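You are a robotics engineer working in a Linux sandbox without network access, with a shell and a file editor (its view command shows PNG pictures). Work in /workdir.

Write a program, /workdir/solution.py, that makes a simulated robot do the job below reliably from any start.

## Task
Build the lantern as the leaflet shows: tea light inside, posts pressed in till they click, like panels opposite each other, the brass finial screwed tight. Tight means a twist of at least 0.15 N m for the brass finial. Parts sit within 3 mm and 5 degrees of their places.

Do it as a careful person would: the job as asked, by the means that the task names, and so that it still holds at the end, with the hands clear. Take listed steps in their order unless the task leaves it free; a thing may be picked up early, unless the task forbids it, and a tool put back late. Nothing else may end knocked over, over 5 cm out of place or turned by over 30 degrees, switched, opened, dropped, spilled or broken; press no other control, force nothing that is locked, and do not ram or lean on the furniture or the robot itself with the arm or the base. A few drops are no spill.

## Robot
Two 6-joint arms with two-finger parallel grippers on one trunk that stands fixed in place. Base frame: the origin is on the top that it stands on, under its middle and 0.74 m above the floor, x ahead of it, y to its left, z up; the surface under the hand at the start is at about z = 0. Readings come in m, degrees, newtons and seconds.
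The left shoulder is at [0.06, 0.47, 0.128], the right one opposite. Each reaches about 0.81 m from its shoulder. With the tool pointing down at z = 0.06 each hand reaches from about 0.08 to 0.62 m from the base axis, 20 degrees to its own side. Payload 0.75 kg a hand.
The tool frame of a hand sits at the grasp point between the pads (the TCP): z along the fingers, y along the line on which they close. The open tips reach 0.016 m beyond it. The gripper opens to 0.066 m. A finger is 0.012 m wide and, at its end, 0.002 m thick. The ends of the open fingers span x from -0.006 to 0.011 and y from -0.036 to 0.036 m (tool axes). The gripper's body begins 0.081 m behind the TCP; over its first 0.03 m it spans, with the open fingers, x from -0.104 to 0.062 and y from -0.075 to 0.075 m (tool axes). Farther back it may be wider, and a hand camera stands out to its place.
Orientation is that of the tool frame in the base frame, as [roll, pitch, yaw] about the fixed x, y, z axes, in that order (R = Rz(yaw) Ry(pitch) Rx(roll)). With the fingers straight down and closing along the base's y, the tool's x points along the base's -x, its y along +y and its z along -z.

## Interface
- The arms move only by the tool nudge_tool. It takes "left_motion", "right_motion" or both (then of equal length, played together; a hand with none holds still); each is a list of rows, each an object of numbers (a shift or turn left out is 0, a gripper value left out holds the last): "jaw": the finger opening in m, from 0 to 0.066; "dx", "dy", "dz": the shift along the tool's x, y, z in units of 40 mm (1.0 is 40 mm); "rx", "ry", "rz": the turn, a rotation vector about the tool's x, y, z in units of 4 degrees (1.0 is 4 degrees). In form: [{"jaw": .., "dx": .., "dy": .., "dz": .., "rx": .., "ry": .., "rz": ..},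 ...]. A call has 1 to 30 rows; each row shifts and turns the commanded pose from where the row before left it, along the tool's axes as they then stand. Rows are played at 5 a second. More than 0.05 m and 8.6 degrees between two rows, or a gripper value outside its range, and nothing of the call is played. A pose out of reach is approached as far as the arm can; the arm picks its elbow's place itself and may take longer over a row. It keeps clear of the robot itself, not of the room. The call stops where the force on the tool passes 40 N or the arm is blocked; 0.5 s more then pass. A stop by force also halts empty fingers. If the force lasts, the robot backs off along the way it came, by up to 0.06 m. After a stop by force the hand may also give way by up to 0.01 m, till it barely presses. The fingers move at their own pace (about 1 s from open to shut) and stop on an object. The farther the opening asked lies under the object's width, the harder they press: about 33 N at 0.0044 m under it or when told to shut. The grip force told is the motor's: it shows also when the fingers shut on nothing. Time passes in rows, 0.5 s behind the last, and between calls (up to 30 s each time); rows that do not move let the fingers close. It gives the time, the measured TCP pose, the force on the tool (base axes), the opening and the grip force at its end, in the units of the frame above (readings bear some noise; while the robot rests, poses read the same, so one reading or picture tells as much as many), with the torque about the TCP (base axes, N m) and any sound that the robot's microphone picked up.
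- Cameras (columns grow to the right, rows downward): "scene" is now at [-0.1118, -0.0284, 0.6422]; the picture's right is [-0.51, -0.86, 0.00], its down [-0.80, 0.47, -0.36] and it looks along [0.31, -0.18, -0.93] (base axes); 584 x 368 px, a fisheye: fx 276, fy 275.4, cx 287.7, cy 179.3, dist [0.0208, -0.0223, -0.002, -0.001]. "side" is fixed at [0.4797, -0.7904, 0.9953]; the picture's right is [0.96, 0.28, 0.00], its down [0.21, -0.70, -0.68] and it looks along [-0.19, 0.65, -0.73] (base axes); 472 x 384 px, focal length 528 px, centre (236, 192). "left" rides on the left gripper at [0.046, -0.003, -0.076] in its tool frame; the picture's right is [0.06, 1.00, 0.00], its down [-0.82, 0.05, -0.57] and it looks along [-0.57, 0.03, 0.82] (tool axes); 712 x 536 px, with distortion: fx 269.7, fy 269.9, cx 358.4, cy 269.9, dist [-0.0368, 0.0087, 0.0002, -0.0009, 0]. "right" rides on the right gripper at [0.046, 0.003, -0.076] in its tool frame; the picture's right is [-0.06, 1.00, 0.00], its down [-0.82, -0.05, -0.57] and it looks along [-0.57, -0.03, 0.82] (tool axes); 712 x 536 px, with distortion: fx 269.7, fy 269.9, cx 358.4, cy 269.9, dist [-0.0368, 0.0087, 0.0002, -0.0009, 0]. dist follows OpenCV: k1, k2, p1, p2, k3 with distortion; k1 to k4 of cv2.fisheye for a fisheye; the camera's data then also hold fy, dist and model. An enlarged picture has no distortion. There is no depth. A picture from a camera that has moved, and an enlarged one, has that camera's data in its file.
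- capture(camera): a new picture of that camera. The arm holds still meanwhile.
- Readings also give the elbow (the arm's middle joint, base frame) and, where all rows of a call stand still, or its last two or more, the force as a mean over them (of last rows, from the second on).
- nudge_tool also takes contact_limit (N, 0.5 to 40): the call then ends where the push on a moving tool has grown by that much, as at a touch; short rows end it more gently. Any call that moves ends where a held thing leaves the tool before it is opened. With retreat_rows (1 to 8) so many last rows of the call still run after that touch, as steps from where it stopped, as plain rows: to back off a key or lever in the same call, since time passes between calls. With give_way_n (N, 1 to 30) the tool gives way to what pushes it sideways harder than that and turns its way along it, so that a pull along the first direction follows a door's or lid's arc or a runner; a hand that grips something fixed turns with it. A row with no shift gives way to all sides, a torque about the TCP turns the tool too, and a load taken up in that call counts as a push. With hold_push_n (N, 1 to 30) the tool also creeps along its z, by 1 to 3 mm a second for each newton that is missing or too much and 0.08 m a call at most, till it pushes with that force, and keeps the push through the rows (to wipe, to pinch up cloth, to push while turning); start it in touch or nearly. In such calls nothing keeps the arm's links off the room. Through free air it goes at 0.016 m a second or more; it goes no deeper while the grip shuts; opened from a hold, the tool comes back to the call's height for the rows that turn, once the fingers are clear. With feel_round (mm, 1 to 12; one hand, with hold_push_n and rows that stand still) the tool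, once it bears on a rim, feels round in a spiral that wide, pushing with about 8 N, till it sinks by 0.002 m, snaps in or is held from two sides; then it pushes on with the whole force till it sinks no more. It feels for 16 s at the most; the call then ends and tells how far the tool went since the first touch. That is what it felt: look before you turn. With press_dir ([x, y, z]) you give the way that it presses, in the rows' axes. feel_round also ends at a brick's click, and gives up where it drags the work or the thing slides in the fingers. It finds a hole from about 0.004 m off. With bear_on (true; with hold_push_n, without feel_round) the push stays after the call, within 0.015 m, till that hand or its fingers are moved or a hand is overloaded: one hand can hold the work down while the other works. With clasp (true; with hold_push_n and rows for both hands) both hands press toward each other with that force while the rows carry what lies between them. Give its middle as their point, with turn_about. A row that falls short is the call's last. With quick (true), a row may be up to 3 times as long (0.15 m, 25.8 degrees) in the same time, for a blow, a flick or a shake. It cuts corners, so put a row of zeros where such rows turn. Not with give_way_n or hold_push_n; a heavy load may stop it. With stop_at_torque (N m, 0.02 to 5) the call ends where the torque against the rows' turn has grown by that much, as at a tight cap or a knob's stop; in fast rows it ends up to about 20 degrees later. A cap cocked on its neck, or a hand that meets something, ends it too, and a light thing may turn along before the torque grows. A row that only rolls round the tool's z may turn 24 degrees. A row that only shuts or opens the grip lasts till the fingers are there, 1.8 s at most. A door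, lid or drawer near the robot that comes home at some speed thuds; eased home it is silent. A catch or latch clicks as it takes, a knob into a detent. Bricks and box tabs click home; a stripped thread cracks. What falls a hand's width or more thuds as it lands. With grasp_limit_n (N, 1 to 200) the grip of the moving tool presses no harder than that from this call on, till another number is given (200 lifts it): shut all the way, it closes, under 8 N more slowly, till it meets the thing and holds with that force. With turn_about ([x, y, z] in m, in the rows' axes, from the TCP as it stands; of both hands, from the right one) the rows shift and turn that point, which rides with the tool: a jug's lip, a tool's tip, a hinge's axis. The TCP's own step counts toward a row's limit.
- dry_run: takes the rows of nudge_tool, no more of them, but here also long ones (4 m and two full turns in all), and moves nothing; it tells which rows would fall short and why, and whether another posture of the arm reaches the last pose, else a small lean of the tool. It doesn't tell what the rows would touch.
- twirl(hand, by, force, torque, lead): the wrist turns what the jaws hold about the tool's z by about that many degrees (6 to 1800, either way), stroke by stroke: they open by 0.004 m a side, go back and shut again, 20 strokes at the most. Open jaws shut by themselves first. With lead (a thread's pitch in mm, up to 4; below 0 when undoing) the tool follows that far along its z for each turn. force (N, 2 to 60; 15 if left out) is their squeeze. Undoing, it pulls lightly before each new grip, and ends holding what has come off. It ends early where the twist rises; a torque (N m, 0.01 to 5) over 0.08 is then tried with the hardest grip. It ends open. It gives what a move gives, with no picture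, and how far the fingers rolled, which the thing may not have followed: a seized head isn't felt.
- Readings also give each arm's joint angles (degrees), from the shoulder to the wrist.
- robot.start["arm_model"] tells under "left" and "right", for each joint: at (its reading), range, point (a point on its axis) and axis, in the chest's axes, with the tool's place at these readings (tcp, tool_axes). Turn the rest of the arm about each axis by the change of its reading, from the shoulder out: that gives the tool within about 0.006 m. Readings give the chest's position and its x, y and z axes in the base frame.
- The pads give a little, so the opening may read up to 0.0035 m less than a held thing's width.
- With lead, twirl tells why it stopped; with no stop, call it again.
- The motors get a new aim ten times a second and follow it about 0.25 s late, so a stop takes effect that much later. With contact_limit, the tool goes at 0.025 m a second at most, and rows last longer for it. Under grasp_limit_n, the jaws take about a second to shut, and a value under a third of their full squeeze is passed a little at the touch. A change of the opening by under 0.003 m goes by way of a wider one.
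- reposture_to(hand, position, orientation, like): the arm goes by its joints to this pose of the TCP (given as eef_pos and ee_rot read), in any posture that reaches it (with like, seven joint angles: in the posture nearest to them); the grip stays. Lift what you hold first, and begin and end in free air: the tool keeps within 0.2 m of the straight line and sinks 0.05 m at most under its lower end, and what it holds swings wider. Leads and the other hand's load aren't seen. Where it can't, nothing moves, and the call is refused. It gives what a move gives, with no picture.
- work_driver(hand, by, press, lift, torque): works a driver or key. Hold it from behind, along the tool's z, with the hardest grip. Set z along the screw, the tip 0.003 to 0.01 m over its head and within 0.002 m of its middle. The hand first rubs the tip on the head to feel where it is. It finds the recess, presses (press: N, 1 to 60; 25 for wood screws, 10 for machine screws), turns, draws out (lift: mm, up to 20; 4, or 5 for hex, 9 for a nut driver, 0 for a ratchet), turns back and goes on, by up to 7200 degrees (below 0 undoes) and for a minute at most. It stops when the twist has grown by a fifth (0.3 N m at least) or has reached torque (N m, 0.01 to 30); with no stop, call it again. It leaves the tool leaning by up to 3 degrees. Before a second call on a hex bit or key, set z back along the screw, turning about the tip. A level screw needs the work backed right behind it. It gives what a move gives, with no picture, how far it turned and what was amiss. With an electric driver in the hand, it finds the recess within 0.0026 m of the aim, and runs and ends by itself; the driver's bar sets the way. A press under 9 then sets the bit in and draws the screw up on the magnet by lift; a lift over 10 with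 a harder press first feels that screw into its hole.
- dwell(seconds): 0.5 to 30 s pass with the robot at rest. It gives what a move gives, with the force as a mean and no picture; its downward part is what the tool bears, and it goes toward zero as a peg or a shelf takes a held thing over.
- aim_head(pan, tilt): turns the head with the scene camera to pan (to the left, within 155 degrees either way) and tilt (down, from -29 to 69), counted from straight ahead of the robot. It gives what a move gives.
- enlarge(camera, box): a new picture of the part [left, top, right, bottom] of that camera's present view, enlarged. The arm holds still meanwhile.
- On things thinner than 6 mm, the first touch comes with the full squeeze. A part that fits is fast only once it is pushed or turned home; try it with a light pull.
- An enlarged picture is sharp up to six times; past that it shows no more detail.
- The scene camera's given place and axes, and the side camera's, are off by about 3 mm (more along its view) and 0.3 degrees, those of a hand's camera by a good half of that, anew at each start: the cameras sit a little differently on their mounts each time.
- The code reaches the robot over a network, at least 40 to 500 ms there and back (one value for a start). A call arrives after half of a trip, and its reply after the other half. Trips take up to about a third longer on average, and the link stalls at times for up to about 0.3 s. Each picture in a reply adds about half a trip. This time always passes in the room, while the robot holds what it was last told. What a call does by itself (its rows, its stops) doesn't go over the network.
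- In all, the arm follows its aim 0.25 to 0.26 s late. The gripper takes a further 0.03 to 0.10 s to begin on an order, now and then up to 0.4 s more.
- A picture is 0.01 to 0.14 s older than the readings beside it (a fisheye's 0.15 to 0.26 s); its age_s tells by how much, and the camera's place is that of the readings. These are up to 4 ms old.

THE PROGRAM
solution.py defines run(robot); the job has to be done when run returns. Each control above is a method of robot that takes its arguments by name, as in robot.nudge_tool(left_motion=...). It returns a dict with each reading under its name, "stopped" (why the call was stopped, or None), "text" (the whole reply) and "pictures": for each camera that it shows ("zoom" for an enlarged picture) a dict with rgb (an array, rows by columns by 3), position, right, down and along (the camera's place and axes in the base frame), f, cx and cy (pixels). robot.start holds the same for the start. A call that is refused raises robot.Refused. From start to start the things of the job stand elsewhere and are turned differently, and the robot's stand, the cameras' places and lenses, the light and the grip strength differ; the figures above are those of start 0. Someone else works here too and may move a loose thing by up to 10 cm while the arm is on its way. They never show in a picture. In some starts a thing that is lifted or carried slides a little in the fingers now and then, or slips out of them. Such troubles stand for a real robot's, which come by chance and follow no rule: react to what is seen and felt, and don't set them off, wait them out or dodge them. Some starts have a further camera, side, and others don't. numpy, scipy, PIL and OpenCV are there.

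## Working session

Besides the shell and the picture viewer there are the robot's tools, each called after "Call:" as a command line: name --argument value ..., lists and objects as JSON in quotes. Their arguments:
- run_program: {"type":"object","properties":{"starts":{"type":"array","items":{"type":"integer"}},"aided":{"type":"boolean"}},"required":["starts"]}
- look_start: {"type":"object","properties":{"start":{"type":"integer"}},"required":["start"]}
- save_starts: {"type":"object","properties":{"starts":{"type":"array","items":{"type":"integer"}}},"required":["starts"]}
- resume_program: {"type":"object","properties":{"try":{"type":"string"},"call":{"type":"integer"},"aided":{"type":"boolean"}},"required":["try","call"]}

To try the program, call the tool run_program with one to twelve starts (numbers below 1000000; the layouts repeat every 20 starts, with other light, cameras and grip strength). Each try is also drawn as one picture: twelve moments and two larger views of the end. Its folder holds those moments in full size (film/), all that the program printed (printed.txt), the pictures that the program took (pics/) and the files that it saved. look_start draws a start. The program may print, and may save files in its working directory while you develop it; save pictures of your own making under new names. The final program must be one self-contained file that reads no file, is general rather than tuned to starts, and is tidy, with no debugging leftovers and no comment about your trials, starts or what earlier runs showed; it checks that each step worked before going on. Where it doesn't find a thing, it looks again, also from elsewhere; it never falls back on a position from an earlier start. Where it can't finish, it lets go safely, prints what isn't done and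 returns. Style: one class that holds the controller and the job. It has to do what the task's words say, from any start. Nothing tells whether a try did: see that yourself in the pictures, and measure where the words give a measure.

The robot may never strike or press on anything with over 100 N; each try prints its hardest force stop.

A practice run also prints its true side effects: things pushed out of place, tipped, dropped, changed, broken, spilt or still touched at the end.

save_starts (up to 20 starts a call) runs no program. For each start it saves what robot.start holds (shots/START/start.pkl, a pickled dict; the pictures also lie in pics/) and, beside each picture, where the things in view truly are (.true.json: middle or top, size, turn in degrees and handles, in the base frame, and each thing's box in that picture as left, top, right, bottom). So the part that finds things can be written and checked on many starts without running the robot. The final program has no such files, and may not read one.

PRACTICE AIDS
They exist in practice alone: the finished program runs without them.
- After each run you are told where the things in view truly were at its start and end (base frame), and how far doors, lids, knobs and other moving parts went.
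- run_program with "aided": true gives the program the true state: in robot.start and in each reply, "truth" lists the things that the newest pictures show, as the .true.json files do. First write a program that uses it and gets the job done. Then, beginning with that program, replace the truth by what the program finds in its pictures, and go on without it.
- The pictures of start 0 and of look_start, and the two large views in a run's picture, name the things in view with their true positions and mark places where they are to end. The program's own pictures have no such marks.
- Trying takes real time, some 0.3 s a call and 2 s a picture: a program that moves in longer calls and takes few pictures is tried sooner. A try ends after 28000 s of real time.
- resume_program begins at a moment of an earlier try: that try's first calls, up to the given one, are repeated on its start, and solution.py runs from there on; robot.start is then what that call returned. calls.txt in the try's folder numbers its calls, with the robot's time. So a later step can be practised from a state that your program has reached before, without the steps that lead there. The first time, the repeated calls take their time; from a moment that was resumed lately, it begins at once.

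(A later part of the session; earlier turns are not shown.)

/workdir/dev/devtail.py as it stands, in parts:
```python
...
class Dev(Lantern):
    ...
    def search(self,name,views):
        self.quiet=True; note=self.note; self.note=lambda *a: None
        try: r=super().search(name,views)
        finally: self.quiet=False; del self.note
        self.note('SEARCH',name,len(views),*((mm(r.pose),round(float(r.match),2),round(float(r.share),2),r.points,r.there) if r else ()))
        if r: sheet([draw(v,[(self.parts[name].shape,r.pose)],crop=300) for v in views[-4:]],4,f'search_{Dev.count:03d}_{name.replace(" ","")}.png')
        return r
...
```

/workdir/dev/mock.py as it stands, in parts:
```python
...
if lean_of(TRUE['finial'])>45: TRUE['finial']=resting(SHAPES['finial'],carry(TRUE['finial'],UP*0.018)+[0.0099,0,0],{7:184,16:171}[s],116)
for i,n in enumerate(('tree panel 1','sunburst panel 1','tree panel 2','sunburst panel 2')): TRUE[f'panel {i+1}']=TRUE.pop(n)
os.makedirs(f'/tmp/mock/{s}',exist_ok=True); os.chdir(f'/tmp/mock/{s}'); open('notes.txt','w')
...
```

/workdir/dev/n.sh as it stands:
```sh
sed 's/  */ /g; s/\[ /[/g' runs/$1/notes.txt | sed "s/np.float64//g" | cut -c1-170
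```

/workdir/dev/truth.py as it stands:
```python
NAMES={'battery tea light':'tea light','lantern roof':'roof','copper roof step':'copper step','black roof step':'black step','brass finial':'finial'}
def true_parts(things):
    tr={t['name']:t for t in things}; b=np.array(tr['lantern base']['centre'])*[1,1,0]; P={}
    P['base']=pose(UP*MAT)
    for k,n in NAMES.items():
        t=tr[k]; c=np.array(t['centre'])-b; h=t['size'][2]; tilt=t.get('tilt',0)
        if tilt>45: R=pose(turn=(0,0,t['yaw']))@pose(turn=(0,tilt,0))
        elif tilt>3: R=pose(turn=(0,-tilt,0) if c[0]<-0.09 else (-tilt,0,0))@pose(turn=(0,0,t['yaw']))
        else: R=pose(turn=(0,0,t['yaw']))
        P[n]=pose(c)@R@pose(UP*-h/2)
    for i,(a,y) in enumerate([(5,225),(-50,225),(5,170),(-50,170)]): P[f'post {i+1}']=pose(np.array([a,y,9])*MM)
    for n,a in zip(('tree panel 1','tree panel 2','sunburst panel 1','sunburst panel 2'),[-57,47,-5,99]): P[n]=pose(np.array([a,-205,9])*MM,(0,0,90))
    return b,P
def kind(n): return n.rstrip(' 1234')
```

View /tmp/v.png

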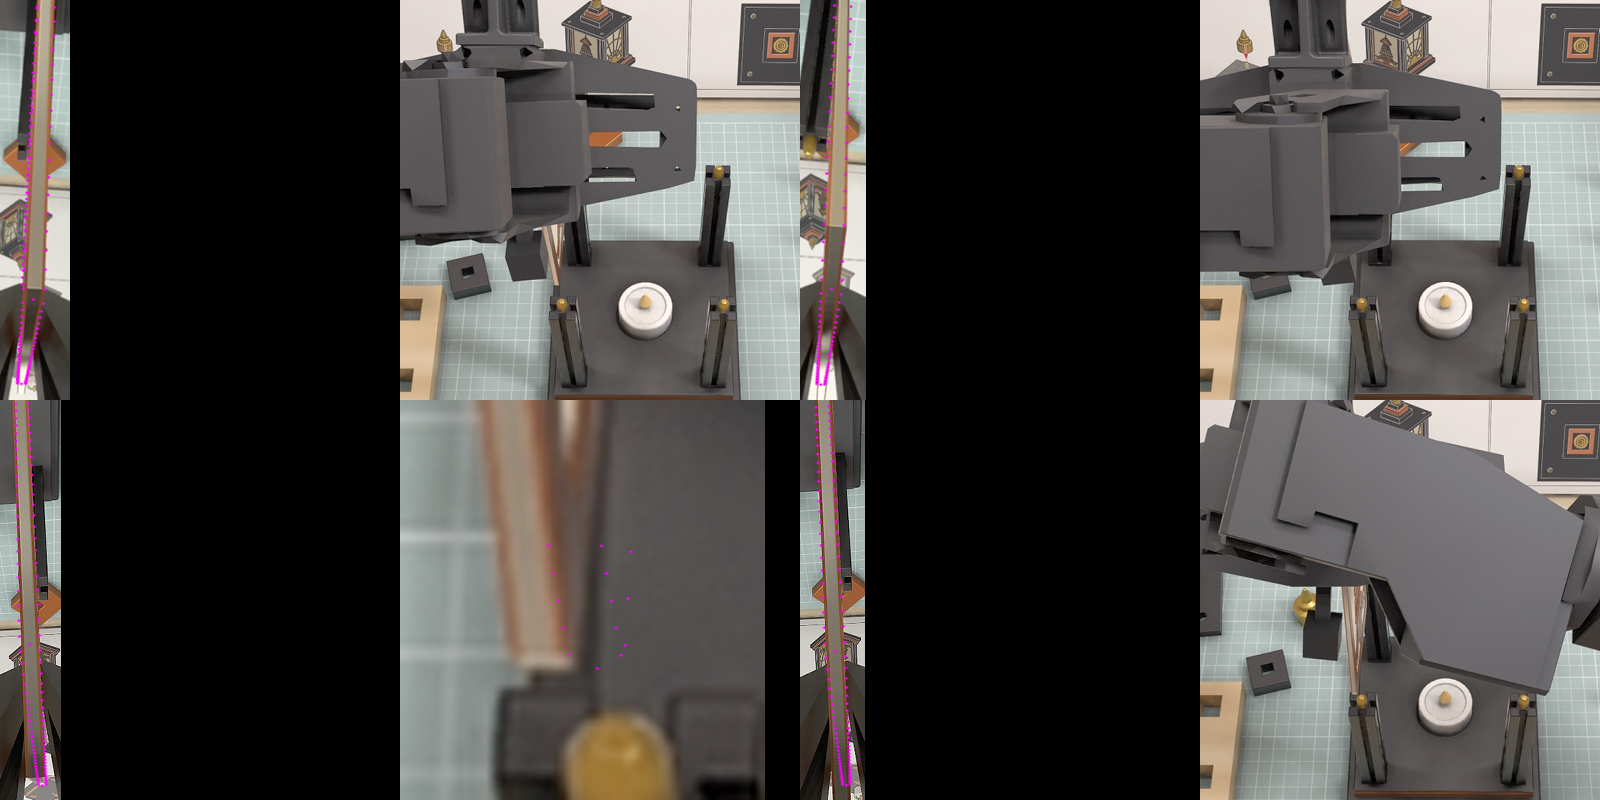

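```bash
cd /workdir; for s in 504 507 510 511 513 514; do echo "== $s"; sh dev/n.sh 034_start$s | awk '/PLAN panel/{c++} c==1' | grep "PLAN\|fit panel\|TRY\|down\|MISHAP\|SEATED" | sed 's/tree panel//' | cut -d']' -f2- | cut -c1-140| head -16; done
```

```text
== 504
 PLAN panel 1 left [-58.2 -200.3 110.5 179.1 39.8 89.7] 2.7
 fit panel 1 [-55.8 -205. 9.1 -1.9 -0.4 89.9] d [1.1 -0.1 0. 0.2 -1.2 -0.4] 0.5 1.0 106 
 fit panel 1 [-1.2 45.1 156.2 0.8 -0.9 178.9] d [-1.3 -0.4 -0.1 -0.2 1.1 -0.2] 0.45 1.0 155 
 TRY  0.114 [-0. 0.3 116.8 0.1 0.2 -0.1] [2. 1.2 109.5 -0. -0.2 0.4] [0.0, -1.6, 3.9] IN
 TRY  0.106 [-1.2 0.2 108.7 0.1 -0.1 0. ] [0.4 0.3 98.5 -0. -0.1 -0. ] [-0.1, -1.2, 4.1] IN
 down 75 [0.5 0.7 75. -0.1 -0. -0. ] [-0.3, -1.7, 4.4]
 down 53 [1.6 -0.1 52.7 -0.2 -0.2 0. ] [-0.1, -1.9, 3.5]
 down 30 [1.6 1.1 31.3 -0.2 -0.2 0.1] [0.3, -1.6, 4.2]
 down 8 [-0.1 0.2 9.1 -0. 0.3 -0.2] [0.1, -2.0, 4.1]
 down -1 [-0.7 -0.1 0.2 -0.1 0.3 0.1] [-1.2, 0.5, 6.8]
 fit panel 1 [-0.1 48. 30.3 0.1 -0.1 0.2] d [0. -0. -1. 0.1 -0. 0.2] 0.73 1.0 46 
 fit panel 1 [-0.2 48. 34.6 0.1 -0.1 0.3] d [-0.1 -0. -1.8 0.1 -0. 0.4] 0.63 1.0 54 
 fit panel 1 [-0.1 48.1 137.3 -0.3 -0.1 -0.2] d [-0. 0. -0. -0.3 -0. -0.1] 0.25 1.0 43 
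 SEATED panel 1 [0. -0. -1. 0.1 -0. 0.2] True
== 507
 PLAN panel 1 left [-58.1 -200.2 110.5 179.2 39.8 89.9] 3.0
 fit panel 1 [-55.8 -205. 9.1 -1.7 -0.3 89.1] d [1.2 -0.1 0. 0.1 -1.1 -1.3] 0.46 1.0 106 
 fit panel 1 [-3.6 48.4 154.3 0.2 -2.3 179.8] d [-2.9 0. 0.1 0. 1.9 -0.1] 0.4 1.0 176 
 TRY  0.114 [-0.7 0.6 116.4 0.2 0. -0.2] [-0.4 -0.9 111.5 -0.1 0.1 -0. ] [0.3, -2.2, 4.1] IN
 TRY  0.106 [-0.8 0.2 108.1 0.2 0.1 0. ] [0.2 -0.3 98. -0.1 -0.2 0.1] [-0.1, -3.4, 4.0] IN
 down 75 [1.3 -0.4 77.6 -0.2 -0.4 0.2] [-0.1, -0.8, 5.2]
 down 53 [1. -1.5 53.3 -0.4 -0.1 0.1] [-0.3, -2.1, 3.5]
 down 30 [1. -0.7 31. -0.4 -0.1 0.2] [0.2, -2.5, 4.9]
 down 8 [-0.7 -0.8 9. 0.1 0.3 -0.1] [-0.6, -1.2, 5.1]
 down -1 [-1.7 -0.7 0.4 -0.2 0.2 0.1] [-1.0, -0.5, 6.1]
 fit panel 1 [1. 50.5 30.3 0.2 -0.1 0. ] d [0. -0.1 -0.9 0.2 -0.1 0. ] 0.76 1.0 46 
 fit panel 1 [1. 50.4 34.5 0.3 -0.1 0.1] d [-0. -0.2 -1.7 0.3 -0.1 0. ] 0.67 1.0 54 
 fit panel 1 [1. 50.1 137.2 0. -0. -0. ] d [0. -0.5 0. 0. 0. -0.1] 0.32 1.0 98 
 SEATED panel 1 [0. -0.1 -0.9 0.2 -0.1 0. ] True
== 510
 PLAN panel 1 left [-58.3 -200.3 110.4 179.2 39.9 89.7] 2.7
 fit panel 1 [-56.7 -205. 9. -1.7 -0.2 89.4] d [0.6 0. 0. 0. -1.1 -0.8] 0.36 1.0 107 
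 fit panel 1 [-9.4 49.5 149. -0. -2.5 178.5] d [-2.3 -0.2 -0.4 -0. 1.6 -0. ] 0.4 1.0 171 
 TRY  0.114 [0.4 -0.6 116.4 -0.4 -0. 0. ] [-0.7 -1.4 111.5 -0.5 0.1 -0.3] [1.3, -2.2, 4.8] IN
 TRY  0.106 [0.1 0.6 107. -0. -0. 0. ] [-0.3 -0.7 98.7 -0.3 -0.1 -0.1] [0.6, -1.4, 3.7] IN
 down 75 [-0.4 -0.4 76.5 -0.1 -0. -0. ] [0.0, -1.7, 4.0]
 down 53 [-0.5 0.3 53.3 -0. -0. -0. ] [0.8, -2.2, 3.8]
 down 30 [-0.3 -0.8 31. -0. -0.1 -0.2] [0.1, -2.1, 3.1]
 down 8 [-0.4 -0.2 8. 0. 0. -0. ] [0.1, -0.6, 3.1]
 down -1 [0. -1.2 0.2 -0.1 -0.1 -0. ] [-0.3, -3.8, 5.5]
 fit panel 1 [-3. 51.2 31.1 -0. -0.1 0.2] d [-0. 0. 0. -0. -0. 0.2] 0.54 1.0 46 
 fit panel 1 [-3. 51.1 36. 0.1 -0. 0.3] d [0. -0.1 -0.1 0.1 0. 0.3] 0.48 1.0 55 
 fit panel 1 [-3.2 51.2 137. 0.5 -0.3 -0.7] d [-0.2 0.1 -0.1 0.5 -0.2 -0.7] 0.31 1.0 93 
 SEATED panel 1 [-0. 0. 0. -0. -0. 0.2] True
== 511
 PLAN panel 1 left [-58.2 -200.2 110.4 179.1 39.8 89.7] 3.1
 fit panel 1 [-56.7 -204.9 9. -2. -0.3 89.5] d [0.3 -0. 0. 0.1 -1.3 -0.7] 0.4 1.0 104 
 fit panel 1 [-8.2 51.2 148.9 0.2 -2. -179.8] d [-2.2 0. -0.9 -0.2 1.3 0.5] 0.33 1.0 154 
 TRY  0.114 [0.3 0.4 116.7 -0.1 0.1 0.1] [-0.2 0.7 110.3 0.2 0.1 -0.3] [0.9, -2.1, 4.5] IN
 TRY  0.106 [0.9 0.6 109.3 -0. -0.2 0.2] [-1.2 -0.4 97.4 0.2 0. -0.1] [0.2, -1.0, 3.1] IN
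 down 75 [-0.9 -1.3 76. 0. -0.1 -0.2] [0.4, -1.7, 4.7]
 down 53 [-1.5 -1.4 53. -0.1 -0. -0.4] [0.5, -0.1, 3.8]
 down 30 [-3.2 -0.4 30.3 0.1 0.2 -0.1] [-0.9, -1.5, 4.0]
 down 8 [1.5 -3.9 16.2 -0.4 -0.6 -0.5] [-1.8, -0.3, 9.7]
 MISHAP the panel 1 jams
 fit panel 1 [-6. 51.8 150.8 -0.8 -2.7 -179.5] d [-4.8 -0.2 -0.8 0.1 2.6 0. ] 0.32 1.0 144 
 TRY  0.114 [-0.7 0.9 117.7 -0.1 -0.1 0.2] [-1.1 -0.1 109.3 0.2 -0. -0.1] [1.1, -1.3, 3.7] IN
 TRY  0.106 [0.7 0.1 105.2 0.2 -0.1 -0.3] [-1.6 -0.4 97.7 0. 0.1 -0.2] [2.0, -3.8, 3.4] IN
 down 75 [-1.2 -0.9 78.3 -0.2 -0. -0.2] [-0.5, -1.3, 3.8]
 down 53 [-1.3 -0.4 53.7 -0. 0.1 0.3] [1.0, -0.5, 3.8]
 down 30 [-1.8 -1.3 31. -0.2 0. 0.1] [-0.6, -0.3, 4.9]
== 513
 PLAN panel 1 left [-58.2 -200.2 110.5 179.1 39.8 89.7] 2.8
 fit panel 1 [-55.5 -204.9 9. -2.3 -0.2 90.2] d [1.4 0.1 -0. 0. -1.6 -0.1] 0.45 1.0 133 
 fit panel 1 [-4.1 47.9 160.5 1.4 -0.8 179.9] d [-2.4 -0.8 0.5 -0.2 1.1 0.2] 0.43 1.0 162 
 TRY  0.114 [0.6 0. 116.3 -0.1 -0. 0. ] [-0.8 -0.6 110.4 -0. 0.2 0.2] [1.6, -2.7, 3.5] IN
 TRY  0.106 [0.6 0. 107.7 -0.1 0.3 0.3] [1. -1.1 103.5 0.1 -1.2 -0.2] [-0.9, -4.7, 12.5] blocked
 TRY  0.106 [0.8 0.9 108.3 0. -0. 0.2] [-0.4 -1.2 97.1 -0.1 0.1 0. ] [-0.2, -0.8, 4.6] IN
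 down 75 [-0.8 -0.4 74.6 0.2 0.2 -0. ] [1.1, -1.9, 3.1]
 down 53 [-0.9 -0.7 52.2 0.1 0.2 -0. ] [0.0, -1.5, 4.3]
 down 30 [1.2 -1.7 31.4 -0.2 -0.3 -0.2] [-0.1, -1.5, 4.4]
 down 8 [-1.3 -1.3 8.2 0. 0.2 -0.1] [-0.2, -1.4, 3.3]
 down -1 [-1.3 -2. 0.4 -0.3 -0.2 -0.2] [-2.8, 0.4, 6.2]
 fit panel 1 [-0.6 49.3 30.3 0.2 -0.1 -0.6] d [-0. -0.1 -1.2 0.2 -0. -0. ] 0.74 1.0 46 
 fit panel 1 [-0.7 49.3 34.6 0.3 -0.1 -0.5] d [-0.1 -0.1 -1.9 0.2 -0. 0.1] 0.61 1.0 54 
 fit panel 1 [-0.5 51.5 137.6 0.8 0. -0.1] d [0.2 2.1 0.1 0.8 0.1 0.5] 0.36 1.0 97 
 SEATED panel 1 [-0. -0.1 -1.2 0.2 -0. -0. ] True
== 514
 PLAN panel 1 left [-58.1 -201.7 104.9 179.2 29.8 89.7] 1.3
 fit panel 1 [-55.6 -204.9 9.1 -2.2 -0.2 90.1] d [1.5 0.1 -0. -0. -1.6 -0. ] 0.44 1.0 141 
 fit panel 1 [-6.3 45.8 160.8 1.4 -1.4 179.1] d [-2.3 -0.3 1.3 -0. 1. 0. ] 0.45 1.0 261 
 TRY  0.114 [0.5 -0.3 116.5 -0.3 -0.1 0.3] [-0.2 -0.3 109.5 -0.1 -0.1 -0.1] [1.8, -1.3, 3.9] IN
 TRY  0.106 [0.1 -0.1 108.1 -0.1 0.1 0.2] [-0.7 -0.2 96.8 -0. 0.1 0.1] [1.7, -1.6, 3.2] IN
 down 75 [-0.7 -0.8 75.2 0.1 0.1 -0.1] [1.7, -1.0, 3.3]
 down 53 [-0.8 -0.9 52.8 -0. 0.1 -0.4] [0.3, -0.3, 3.5]
 down 30 [-0.2 -0.8 30.2 0.1 0. -0.2] [-0.5, -1.0, 4.0]
 down 8 [-0.6 -0.7 8.9 0. 0. -0.2] [1.2, -0.7, 2.8]
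 down -1 [-0.6 -1.2 1.2 -0.3 -0.3 0.1] [-2.0, 1.1, 6.5]
 fit panel 1 [0.8 47.1 31.3 0. 0. -0.1] d [-0. -0. -0. 0. 0. 0.3] 0.53 1.0 50 
 fit panel 1 [0.8 47. 36.3 0.1 0. -0.2] d [0. -0.2 0. 0.1 0.1 0.3] 0.47 1.0 70 
 fit panel 1 [1. 47.5 137.5 0.2 0.1 -0.6] d [0.2 0.3 0.2 0.3 0.1 -0.1] 0.37 1.0 95 
 SEATED panel 1 [-0. -0. -0. 0. 0. 0.3] True
```

```bash
cd /workdir; ls runs/034_start501/pics | sed -n '/^1[5-9]\|^2[0-4]/p' | grep png | tr '\n' ' '; ls runs/034_start501/film; sh dev/n.sh 034_start501 | awk -F'[][ ]' '$2>=227' | grep -v "fit roof\|fit copper\|fit black\|fit finial\|near" | head -30
```

```text
156_zoom.png 157_zoom.png 169_zoom.png 170_zoom.png 171_zoom.png 174_zoom.png 181_zoom.png 182_zoom.png 201_zoom.png 202_zoom.png 214_zoom.png 215_zoom.png 224_zoom.png 225_zoom.png 226_zoom.png 230_zoom.png 237_zoom.png 238_zoom.png 00_0s.png
01_23s.png
02_81s.png
03_98s.png
04_129s.png
05_165s.png
06_216s.png
07_273s.png
08_340s.png
09_407s.png
10_507s.png
11_618s.png
[227 441s] down 75 [4.6 0.9 83.5 1.2 -0.2 -0.7] [0.8, 14.4, 4.5]
[227 441s] MISHAP the panel 1 jams
[232 452s] fit panel 1 [-58.3 -210.8 42.7 -1.2 1.6 88.7] d [-2.3 -3.7 2.3 -2.5 0.7 0.1] 0.29 1.0 251 
[232 452s] fit panel 1 [-58.7 -217.1 43. -1.1 6.7 88.7] d [-2.7 -10. 2.7 -7.7 0.9 0. ] 0.28 1.0 248 
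[232 452s] fit panel 1 [-58.7 -222.4 44.1 -1.1 10. 88.7] d [-2.7 -15.3 3.8 -11. 1. -0.1] 0.27 1.0 246 
[241 466s] fit panel 1 [-58.6 -205. 9.4 -2.6 -0.3 93.3] d [-3.2 -0. 0.2 -0. -1. 3.4] 0.25 1.0 274 
[242 466s] PLAN panel 1 left [-63.2 -202. 105.2 177. 29.7 91.7] 2.6
[246 480s] fit panel 1 [-57.3 -204.9 9.5 -0.1 -0.2 93.2] d [1.3 0.1 0. -0.2 2.5 -0. ] 0.22 1.0 133 **
[247 480s] fit panel 1 [-57.3 -204.9 9.5 -0. -0. 93.2] d [1.3 0.1 0. -0.4 2.6 -0. ] 0.2 1.0 178 **
[250 488s] SEARCH panel 1 2 [-56.3 -204.6 9. 1.8 1.2 91.9] 0.25 1.0 140 True
[252 494s] SEARCH panel 1 3 [-54.8 -204.8 9. -0.4 0.8 89.8] 0.31 1.0 253 True
[261 517s] gripped [-2.5 -2.2 -1.7 -0. -0.3 -0.1] 0.0
[261 517s] MISHAP the fingers missed the panel 1
[266 521s] fit base [-1. 0.4 9.1 0. -0.1 0.1] d [-1.4 0. 0. 0. 0. 0.4] 0.26 1.0 752 
[266 521s] fit panel 1 [-1.1 48.4 31.1 0. -0.1 0.1] d [0. 0. 0. 0. 0. 0.] 0.0 1.0 0 **
[266 521s] fit panel 1 [-1.1 48.4 36.1 0. -0.1 0.1] d [0. 0. 0. 0. 0. 0.] 0.0 1.0 0 **
[266 521s] fit panel 1 [-1.1 48.4 137.1 0. -0.1 0.1] d [0. 0. 0. 0. 0. 0.] 0.0 1.0 0 **
[266 521s] SEATED panel 1 [0. 0. 0. 0. 0. 0.] False
[268 529s] fit base [0.1 0.4 9.1 -0. -0.1 0. ] d [1.1 -0. 0. -0. 0. -0.1] 0.3 1.0 1786 
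[268 529s] fit panel 1 [-0.4 51. 31.6 -5. -0.6 0.2] d [-0.4 2.6 0.5 -5. -0.5 0.2] 0.19 1.0 101 **
[268 529s] fit panel 1 [-0.2 51. 36.7 -4.9 -0.4 0.1] d [-0.2 2.6 0.6 -4.9 -0.3 0.1] 0.19 1.0 100 **
[268 529s] fit panel 1 [0.4 52.6 137.2 0.8 -0.1 -2.9] d [0.4 4.2 0.2 0.8 -0. -2.9] 0.19 1.0 89 **
[268 529s] SEATED panel 1 [-0.4 2.6 0.5 -5. -0.5 0.2] False
[271 536s] SEARCH panel 1 2 [-56. -204.5 9. 3. 1.7 91.9] 0.24 1.0 140 True
[273 542s] SEARCH panel 1 3 [-54.9 -205.5 9. 1.6 -0.6 90.4] 0.24 1.0 254 False
[275 545s] SEARCH panel 1 4 [-55.1 -205.6 9. 1.7 -0.8 90.5] 0.21 1.0 320 False
[277 549s] SEARCH panel 1 5 [-55.2 -205.4 9. 1.8 0.8 90.4] 0.2 1.0 400 False
[279 553s] SEARCH panel 1 6 [-56. -204.8 9. 2.2 1.6 90.9] 0.19 1.0 456 False
[282 566s] SEARCH panel 1 7 [-56. -204.8 9. 2.2 1.6 90.9] 0.19 1.0 456 False
[285 578s] SEARCH panel 1 8 [-56. -204.8 9. 2.2 1.6 90.9] 0.19 1.0 456 False
```

View /workdir/runs/034_start501/fit_206_base.png

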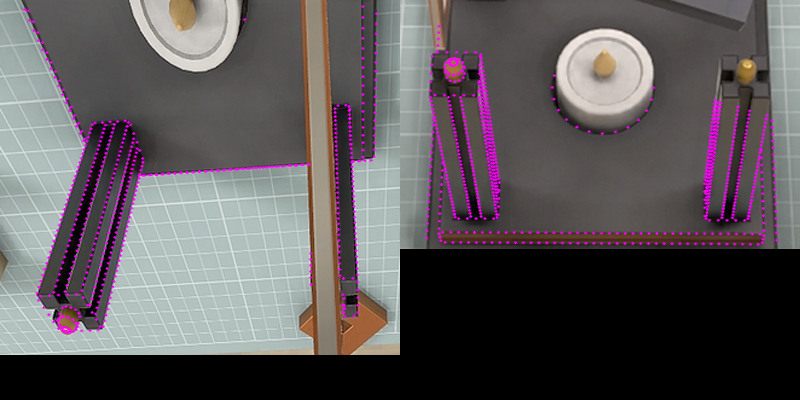

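```bash
cd /workdir; ls runs/034_start501/pics | tr '\n' ' ' | sed 's/_zoom//g; s/[0-9]*\.json //g'; grep -n "enlarge" runs/034_start501/calls.txt | sed -n '/^1[4-9][0-9]\|^2[0-3]/p' | cut -c1-100 | head -24; cat dev/dv.py | head -40
```

```text
000_left000_left.png 000_right000_right.png 000_scene000_scene.png 000_side000_side.png 005_scene005_scene.png 006.png 007.png 008.png 009.png 012.png 014.png 017.png 021.png 023.png 026.png 028.png 032.png 039.png 040.png 053.png 054.png 055.png 060.png 067.png 068.png 080.png 081.png 082.png 087.png 094.png 095.png 101.png 102.png 120.png 121.png 122.png 125.png 132.png 133.png 145.png 146.png 147.png 149.png 156.png 157.png 169.png 170.png 171.png 174.png 181.png 182.png 201.png 202.png 214.png 215.png 224.png 225.png 226.png 230.png 237.png 238.png 251.png 252.png 265.png 266.png 275.png 276.png 277.png 282.png 283.png 285.png 286.png 288.png 302.png 303.png 305.png 308.png 309.png 311.png 313.png 315.png 317.png 321.png 324.png 327.png 330.png 332.png 334.png 336.png 21:21 42.6 s enlarge
23:23 73.5 s enlarge
143:143 281.2 s enlarge
144:144 281.5 s enlarge
145:145 283.2 s enlarge
147:147 289.5 s enlarge
153:153 305.0 s enlarge
154:154 305.4 s enlarge
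172:172 336.8 s enlarge
173:173 337.3 s enlarge
183:183 361.2 s enlarge
184:184 361.6 s enlarge
193:193 376.5 s enlarge
194:194 376.8 s enlarge
195:195 377.3 s enlarge
198:198 389.0 s enlarge
205:205 403.9 s enlarge
206:206 404.4 s enlarge
218:218 425.2 s enlarge
219:219 425.5 s enlarge
231:231 452.1 s enlarge
232:232 452.6 s enlarge
def draw(view,items,scale=1.0,crop=None):
    im=(255*(view.rgb/255)**0.7).astype(np.uint8); pts=[]
    for form,frame in items:
        eye=view.lens[:3,3]; le=carry(inverse(frame),eye)
        fc=np.einsum("nkj,nj->nk",form.faces,unit(le-form.points)); cr=(form.faces[:,0]*form.faces[:,1]).sum(1)
        k=(fc.max(1)>0)&((fc.min(1)<0)|(cr<0.6)|(cr>0.9999)); P=carry(frame,form.points)
        k&=in_sight(form.points,le,form.solids)&in_sight(P,eye,view.screens)&within(view,pixels(view,P)); pts.append(pixels(view,P[k]))
    pts=np.concatenate(pts); lo=np.zeros(2,int)
    if crop and len(pts):
        lo=np.maximum(pts.min(0)-20,0).astype(int); hi=(pts.max(0)+20).astype(int); im=im[lo[1]:hi[1],lo[0]:hi[0]]; scale=crop/max(im.shape[:2])
    elif crop: scale=crop/max(im.shape[:2])
    im=cv2.resize(im,None,fx=scale,fy=scale,interpolation=cv2.INTER_CUBIC)
    for u in (pts-lo+0.5)*scale-0.5: cv2.circle(im,(int(u[0]*16),int(u[1]*16)),12,(255,0,255),-1,cv2.LINE_AA,4)
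    if crop: im=np.pad(im[:crop,:crop],((0,max(0,crop-im.shape[0])),(0,max(0,crop-im.shape[1])),(0,0)))
    return im
def sheet(ims,cols,path):
    H=max(i.shape[0] for i in ims); W=max(i.shape[1] for i in ims)
    ims=[np.pad(i,((0,H-i.shape[0]),(0,W-i.shape[1]),(0,0))) for i in ims]; ims+=[ims[0]*0]*(-len(ims)%cols)
    cv2.imwrite(path,np.vstack([np.hstack(ims[i:i+cols]) for i in range(0,len(ims),cols)])[...,::-1])
def mm(T): return np.round(np.r_[T[:3,3]*1000,Rotation.from_matrix(T[:3,:3]).as_euler('xyz',degrees=True)],1)
def gmm(A,B): return np.round(gap(A,B)*[1e3,1e3,1e3,57.3,57.3,57.3],1)
np.set_printoptions(precision=2,suppress=True,linewidth=220)
```

```bash
cd /workdir; python3 - <<'E'
import cv2,numpy as np
ims=[cv2.imread(f'runs/034_start501/pics/{n}_zoom.png') for n in ('156','181','214','224')]
print([i.shape for i in ims])
cv2.imwrite('/tmp/v.png',np.vstack([np.hstack(ims[:2]),np.hstack(ims[2:])]))
E
cat runs/034_start501/pics/156_zoom.json | head -c 600; ls runs/034_start501/pics | grep -c png; grep -c "enlarge\|capture" runs/034_start501/calls.txt
```

```text
[(539, 712, 3), (539, 712, 3), (539, 712, 3), (539, 712, 3)]
{"position": [0.1427, 0.1043, 0.1721], "right": [0.9892, 0.0637, 0.1321], "down": [-0.0587, -0.6532, 0.7549], "along": [0.1344, -0.7545, -0.6424], "f": 419.6, "cx": 352.1, "cy": 439.4, "age_s": 0.047}89
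85
```

View /tmp/v.png

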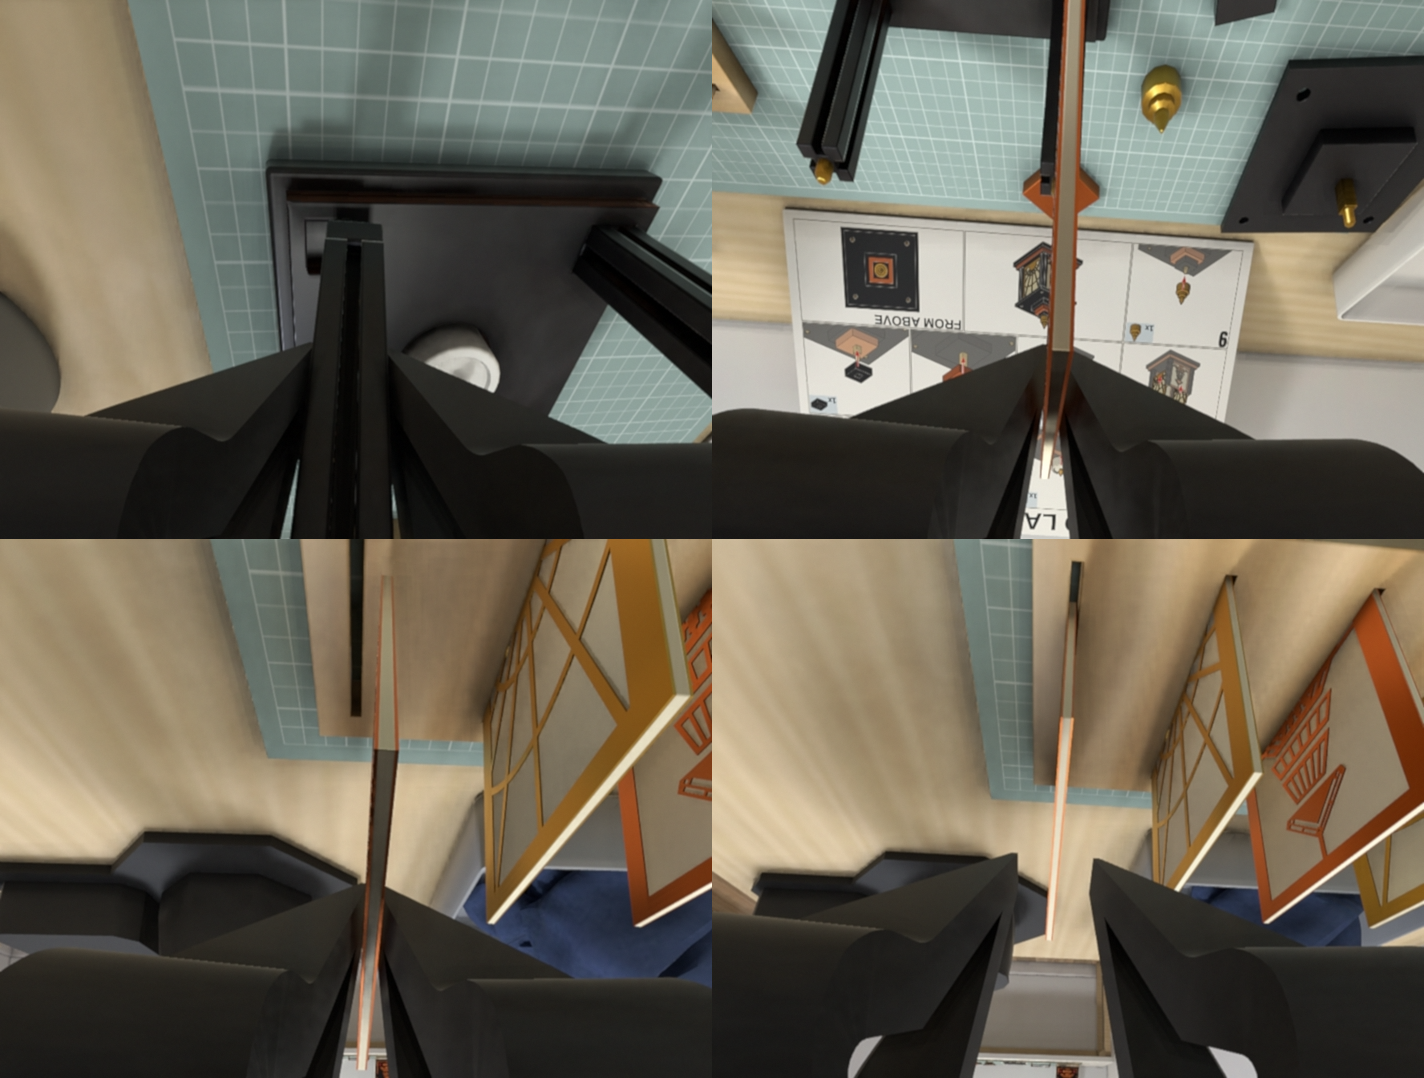

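```bash
cd /workdir; cat > dev/dives2.py <<'E'
import re,sys,glob,numpy as np
for run in sys.argv[1:]:
  for d in sorted(glob.glob(f'runs/{run}_start*')):
    L=[re.sub(r'\s+',' ',l).replace('[ ','[') for l in open(d+'/notes.txt')]
    cur=None; out=[]; base=None; b0=None
    for l in L:
        m=re.search(r'fit base \[(\S+) (\S+)',l)
        if m and '**' not in l:
            base=np.array([float(m.group(1)),float(m.group(2))])
            if out and cur and (len(out)>5 or np.linalg.norm(base-b0)>1): print(d[9:],cur,' '.join(out),'drift',np.round(base-b0,1))
            out=[]; b0=base
        if ' PLAN ' in l:
            m=re.search(r'PLAN (post \d|tea light)',l); cur=m.group(1)[:3] if m else None; out=[]
        elif cur:
            m=re.search(r' move \[(.*?)\] -> \[(.*?)\] (\S+)',l)
            if m:
                a=[float(x) for x in m.group(1).split()]; i=[float(x) for x in m.group(2).split()]
                out.append(f"{'U' if a[0]==0 else '^' if a[-1]>0 else ''}({i[0]:.0f},{i[1]:.0f},{m.group(3)})")
E
python3 dev/dives2.py 033 034 | grep -v 517 | cut -c1-230
```

```text
start400 pos (4,1,-2.0) (3,1,-2.0) (2,-3,-3.0) (-0,-2,-3.1) (0,-3,-5.2) U(-1,-4,-6.0) U(-0,-4,-7.7) drift [0.1 0.1]
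start403 pos (4,2,-2.0) (2,-1,-2.1) (1,-2,-3.7) (0,-1,-5.3) U(0,-2,-8.7) U(-0,-1,-9.6) drift [-0.5  0. ]
start407 pos (4,2,-1.8) (3,0,-1.7) (2,-0,-2.3) (0,0,-2.1) (1,0,-5.8) U(0,-0,-8.3) U(0,-0,-9.1) drift [-0.2 -0.5]
start409 pos (2,2,-1.4) (1,-0,-2.9) (-0,-2,-3.3) (-0,-1,-2.3) (-0,-3,-5.2) U(-1,-4,-6.9) U(-1,-4,-7.9) drift [-0.1 -0.2]
start409 pos (2,4,-2.3) (-0,0,-3.0) (0,0,-4.0) (-1,-2,-3.5) (-1,-1,-4.8) U(-2,-2,-8.7) U(-2,-1,-8.9) drift [-0.7  1.5]
start409 pos (4,3,-0.9) (0,0,-1.9) (-0,-1,-3.9) (-0,-1,-4.0) (-0,-2,-4.6) U(-1,-3,-7.3) U(-1,-3,-7.6) drift [0.2 0.1]
start411 tea (3,4,-3.0) (0,-1,-5.0) (-0,0,-6.4) U(0,-1,-8.7) U(0,0,-9.0) drift [-0.9 -1.1]
start411 pos (3,3,-1.7) (2,1,-2.5) (-0,2,-4.0) (-2,-2,-2.3) (-2,-1,-4.6) U(-2,-2,-7.8) U(-2,-1,-9.2) drift [-1.  2.]
start411 pos (3,2,-3.3) (2,1,-2.9) (1,-1,-3.7) (0,-1,-3.8) (0,-0,-6.7) U(0,-1,-9.6) U(0,-1,-10.6) drift [-0.2 -0.3]
start415 tea (3,3,-2.5) (1,0,-4.7) (0,-0,-7.3) U(-0,-1,-7.8) U(-0,-1,-7.8) drift [ 0.6 -1.1]
start415 pos (3,2,-2.5) (-3,-1,-0.8) (-2,-3,-1.3) (-2,-0,-1.0) (-1,-4,-1.7) (-4,-1,-1.4) (-2,-5,-1.7) (-3,-2,-1.4) (-2,-4,-1.6) ^(3,5,3.3) drift [-0.1  0. ]
start415 pos (5,4,-1.1) (-1,1,-1.4) (1,-5,-2.1) (-1,-0,-2.0) (0,-1,-4.5) U(0,-3,-8.6) U(0,-2,-9.4) drift [-0.1  0.1]
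start418 tea (3,3,-4.4) (1,-0,-6.6) U(1,-1,-9.0) U(1,0,-9.9) drift [-0.6  1.3]
start501 pos (3,2,-1.5) (0,-0,-2.7) (0,-1,-3.5) (0,-1,-2.2) (0,-1,-3.8) (0,-0,-3.0) (0,-1,-5.5) U(-0,-1,-8.9) U(-0,-1,-9.0) drift [ 0.2 -0.1]
start504 tea (2,2,-2.3) (-1,-2,-1.4) (-3,-4,-1.8) (-2,-3,-1.8) (-3,-4,-1.8) (-2,-3,-1.7) (-4,-5,-2.0) (-2,-3,-1.1) (-4,-6,-2.1) ^(4,4,4.7) drift [0. 0.]
start505 pos (3,2,-1.4) (-1,-1,-0.9) (-1,-4,-1.3) (-2,-1,-1.1) (-1,-6,-1.5) (-2,-1,-1.5) (-3,-6,-1.6) (-4,-2,-1.5) (-4,-4,-1.8) ^(2,5,4.4) drift [ 0.  -0.1]
start505 pos (3,2,-1.5) (1,1,-2.6) (1,-2,-3.7) (1,0,-3.1) (1,-2,-4.6) U(1,-2,-8.3) U(1,-2,-9.0) drift [0.1 0. ]
start507 tea (3,3,-2.0) (1,0,-1.7) (-0,-2,-1.4) (-0,-2,-1.8) (-0,-2,-1.7) (-0,-2,-1.3) (-1,-3,-0.9) ^(6,3,3.4) drift [1.3 2. ]
start510 tea (2,2,-1.2) (-0,-1,-1.5) (-0,-1,-1.7) (0,-1,-1.6) (0,-1,-1.7) (-3,-2,-1.2) (-4,-4,-1.0) (-4,-3,-1.3) (-5,-5,-1.1) ^(4,4,4.3) drift [-0.1 -0.4]
start510 tea (2,4,-3.1) (1,-0,-3.6) (0,1,-5.2) (-0,-2,-3.4) (-0,-1,-4.6) (-1,-2,-3.3) (-1,-2,-4.3) (-1,-2,-3.2) (-1,-2,-5.0) ^(1,2,5.7) drift [-2.   2.6]
start510 tea (3,4,-2.7) (1,1,-5.1) (1,1,-6.0) U(0,0,-7.4) U(1,2,-8.5) drift [-0.8  0.9]
start510 pos (3,4,-2.5) (0,0,-1.5) (0,-3,-1.8) (0,-1,-1.9) (1,-3,-2.0) (-0,-1,-1.5) (1,-4,-2.7) (0,-1,-4.0) (1,-2,-4.6) U(0,-2,-9.7) U(1,-2,-10.9) drift [0.2 0. ]
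start511 pos (2,3,-1.4) (1,0,-3.3) (1,1,-6.1) U(0,-1,-7.7) U(0,-1,-8.4) drift [-0.7  1.7]
start511 pos (3,2,-1.7) (3,-0,-1.9) (2,-4,-2.6) (0,-2,-5.2) U(-0,-2,-9.6) U(-0,-2,-9.8) drift [-0.3 -0.2]
start516 tea (4,4,-4.1) (1,0,-5.9) U(0,-1,-9.4) U(1,-0,-10.1) drift [-0.7  0.8]
```

```bash
cd /workdir; python3 - <<'E'
import json,glob
f=sorted(glob.glob('shots/0/pics/*scene*.true.json')+glob.glob('shots/0/*scene*.true.json'))
d=json.load(open(f[0]))
for t in (d if isinstance(d,list) else d.values()):
    print(str(t)[:230])
E
tail -5 runs/034_start510/printed.txt
```

```text
0.0
[{'name': 'battery tea light', 'centre': [0.275, 0.234, 0.029], 'size': [0.038, 0.038, 0.04], 'yaw': -39.0, 'tilt': 0, 'foot_top_z': [0.009, 0.049], 'box': [121, 185, 136, 202]}, {'name': 'copper tree panel', 'centre': [0.208, -0.
CRASH
real 3490
```

View /workdir/start0/pics/000_scene.png

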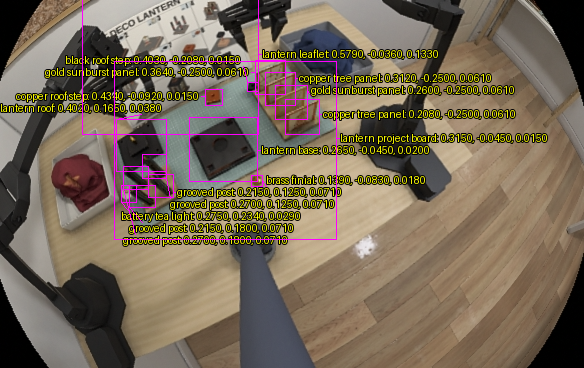

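```bash
cd /workdir; cp -r src dev/src_bak_0700; cat dev/p1.py; cat dev/mock.py
```

```text
import sys,pickle,time,json,glob
exec(''.join(open(f'src/{n}.py').read() for n in('a_geom','b_vision','c_arm','d_look','e_plan'))+'\n'+open('dev/dv.py').read()+open('dev/truth.py').read())
def world(s):
    d=pickle.load(open(f'shots/{s}/start.pkl','rb')); x=Lantern(SimpleNamespace(start=d))
    b,P=true_parts([t for f in glob.glob(f'shots/{s}/pics/*.true.json') for t in json.load(open(f))['things']])
    x.stand=pose(-b); x.parts={n:new_part(kind(n),p) for n,p in P.items()}
    return x,b
def desc(x,p):
    T=x.parts[p.name].pose@p.grip; G=p.goal@p.grip
    f=lambda T:f'{np.arctan2(-T[0,1],T[1,1])/DEG:.0f}/{180-lean_of(T):.0f}'
    return f'{p.name[:2]}{p.name[-1]}:{p.hand[0]} {f(T)}>{f(G)} {p.strain:.1f}'
def detour(x,n,out):
    p=x.plan_detour(n,x.parts[n].pose,x.fixtures()+x.part_solids([n]))
    if not p: out.append('**FAIL '+n); return False
    out.append('{'+desc(x,p)+f' at {np.round(p.goal[:2,3]*1000)} lean {lean_of(p.goal):.0f}'+'}')
    x.parts[n].pose=p.goal if lean_of(p.goal)>LYING else resting(x.parts[n].shape,p.goal[:3,3],yaw_of(p.goal),0); return True
def job(x):
    out=[]
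    for n in ('roof','copper step','black step','finial'):
        P=x.parts[n].pose
        if np.hypot(*P[:2,3])<0.2 and not x.plan_fitting(n,P,2.8) : out.append('{early'); detour(x,n,out)
    while x.steps:
        names=[n for n,p in x.parts.items() if p.kind==x.steps[0][0] and p.seat is None]
        for k in range(4):
            best=None
            for n in names: best=x.plan_fitting(n,x.parts[n].pose,best.strain if best else np.inf) or best
            if best: out.append(desc(x,best)); break
            if not detour(x,names[0],out): break
        p=x.parts[best.name if best else names[0]]; p.seat=x.steps.pop(0)[1]; p.pose=x.parts['base'].pose@p.seat
    return out
if __name__=='__main__':
  for s in map(int,sys.argv[1:]):
    x,b=world(s); t=time.time(); out=job(x)
    print(s,b[:2],f'{time.time()-t:.0f}s',' | '.join(out),flush=True)
"""Kinematic smoke test: python3 dev/mock.py START [fault] (uses solution.py with perfect senses)"""
import sys,os,pickle,json,glob
exec(open('/workdir/solution.py').read())
s=int(sys.argv[1]); FAULT=float(sys.argv[2]) if len(sys.argv)>2 else 0; d=pickle.load(open(f'/workdir/shots/{s}/start.pkl','rb'))
TH=[t for f in glob.glob(f'/workdir/shots/{s}/pics/*.true.json') for t in json.load(open(f))['things']]
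B,TRUE=true_parts(TH)
if lean_of(TRUE['finial'])>45: TRUE['finial']=resting(SHAPES['finial'],carry(TRUE['finial'],UP*0.018)+[0.0099,0,0],{7:184,16:171}[s],116)
for i,n in enumerate(('tree panel 1','sunburst panel 1','tree panel 2','sunburst panel 2')): TRUE[f'panel {i+1}']=TRUE.pop(n)
os.makedirs(f'/tmp/mock/{s}',exist_ok=True); os.chdir(f'/tmp/mock/{s}'); open('notes.txt','w')
FRICTION*=0; rng=np.random.default_rng(int(sys.argv[3]) if len(sys.argv)>3 else 0)
class Rob:
    start=d
    class Refused(Exception): pass
    def __init__(s): s.r={k:v for k,v in d.items() if k!='pictures'}; s.T={}; s.held={}; s.spin=0
    def reply(s,stopped=None,**k): s.r['clock']+=1; return dict(s.r,stopped=stopped,text='',pictures={},**k)
    def nudge_tool(s,**kw):
        stopped=None; heard=''
        for h in HANDS:
            T=s.T.get(h,X.read_pose(h)); rows=kw.get(h+'_motion',[]); assert len(rows)<=30
            for row in rows:
                v=np.array([row.get(k,0) for k in('dx','dy','dz','rx','ry','rz')]); assert np.linalg.norm(v[:3])*0.04<0.05 and (np.linalg.norm(v[3:])*4<8.6 or (abs(v[5])*4<24 and not v[:5].any()))
                T=T@pose(v[:3]*0.04,v[3:]*4)
                if 'jaw' in row:
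                    assert 0<=row['jaw']<=0.066; s.r[h+'_width']=row['jaw']
                    if h in s.held and row['jaw']>0:
                        n,_=s.held.pop(h); p=TRUE[n]
                        if n=='finial' and s.spin: TRUE[n]=X.seat()
                        elif 5<lean_of(p)<45: TRUE[n]=resting(SHAPES[n],p[:3,3],yaw_of(p),0)
                    if row['jaw']==0 and len(rows)==1:
                        n=min([n for n in TRUE if n in X.parts and (X.parts[n].seat is None or (n=='finial' and np.linalg.norm((TRUE[n]-X.stand@T)[:3,3])<0.03))] or [None],key=lambda n:n and np.linalg.norm((TRUE[n]-X.stand@T)[:2,3]))
                        if n: s.r[h+'_width']=X.parts[n].shape.width; s.held[h]=(n,inverse(X.stand@T)@TRUE[n])
                if h in s.held:
                    n,H=s.held[h]; TRUE[n]=X.stand@T@H
                if h in s.held and s.held[h][0]=='finial' and list(row)==['rz']:
                    s.spin+=v[5]*4; s.r[h+'_wrist_torque']=[0,0,0.14+np.clip((s.spin-2200)*0.0095,0,0.25)+rng.normal()*0.025]
            if h in s.held and len(rows)>8 and not s.spin and rng.random()<FAULT and 'panel' not in s.held[h][0]:
                n,_=s.held.pop(h); s.r[h+'_width']=0; stopped='slipped'; f=X.parts[n].shape
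                TRUE[n]=resting(f,X.free_spots(n,X.fixtures()+X.part_solids([n]))[rng.integers(3)],rng.random()*360,f.lies[0] if f.lies else 0)
            s.T[h]=T; s.r[h+'_eef_pos']=T[:3,3].tolist(); s.r[h+'_ee_rot']=Rotation.from_matrix(T[:3,:3]).as_euler('xyz',degrees=True).tolist()
        return s.reply(stopped)
    def capture(s,**kw): return s.reply()
class M(Dev):
    def find_board(x): x.stand=pose(-B)
    def look(x,camera,target,span):
        if camera!='scene': x.arms[camera].sightings.append(0)
        return SimpleNamespace(camera=camera,located=True)
    def measure(x,name,guess,spread,views):
        c=x.parts[name].shape.middle; ok=np.linalg.norm(carry(guess,c)-carry(TRUE[name],c))<0.012
        g=guess.copy()
        if ok and name!='base': g[:3,3]=TRUE[name][:3,3]
        return SimpleNamespace(pose=g,match=0.4*ok,points=300,share=0.9*ok,there=ok)
    def search(x,name,views): return SimpleNamespace(pose=TRUE[name].copy(),match=0.4,points=300,share=0.9,there=True)
    def sort_panels(x,views): x.parts['panel 2'].kind=x.parts['panel 4'].kind='sunburst panel'
    def check(x,tag): pass
    def press_corner(x,*a): Dev.press_corner(x,*a); x.clicks=min(4,x.clicks+1)
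    def bear_down(x,h,forces=(0,),drive=0,point=PAD): Dev.bear_down(x,h,[0]*len(forces),drive,point)
X=M(Rob()); main(X); print(s,'calls',Dev.count,'left',len(X.steps),'real',round(time.time()-Dev.t0),dict(X.setbacks))
```

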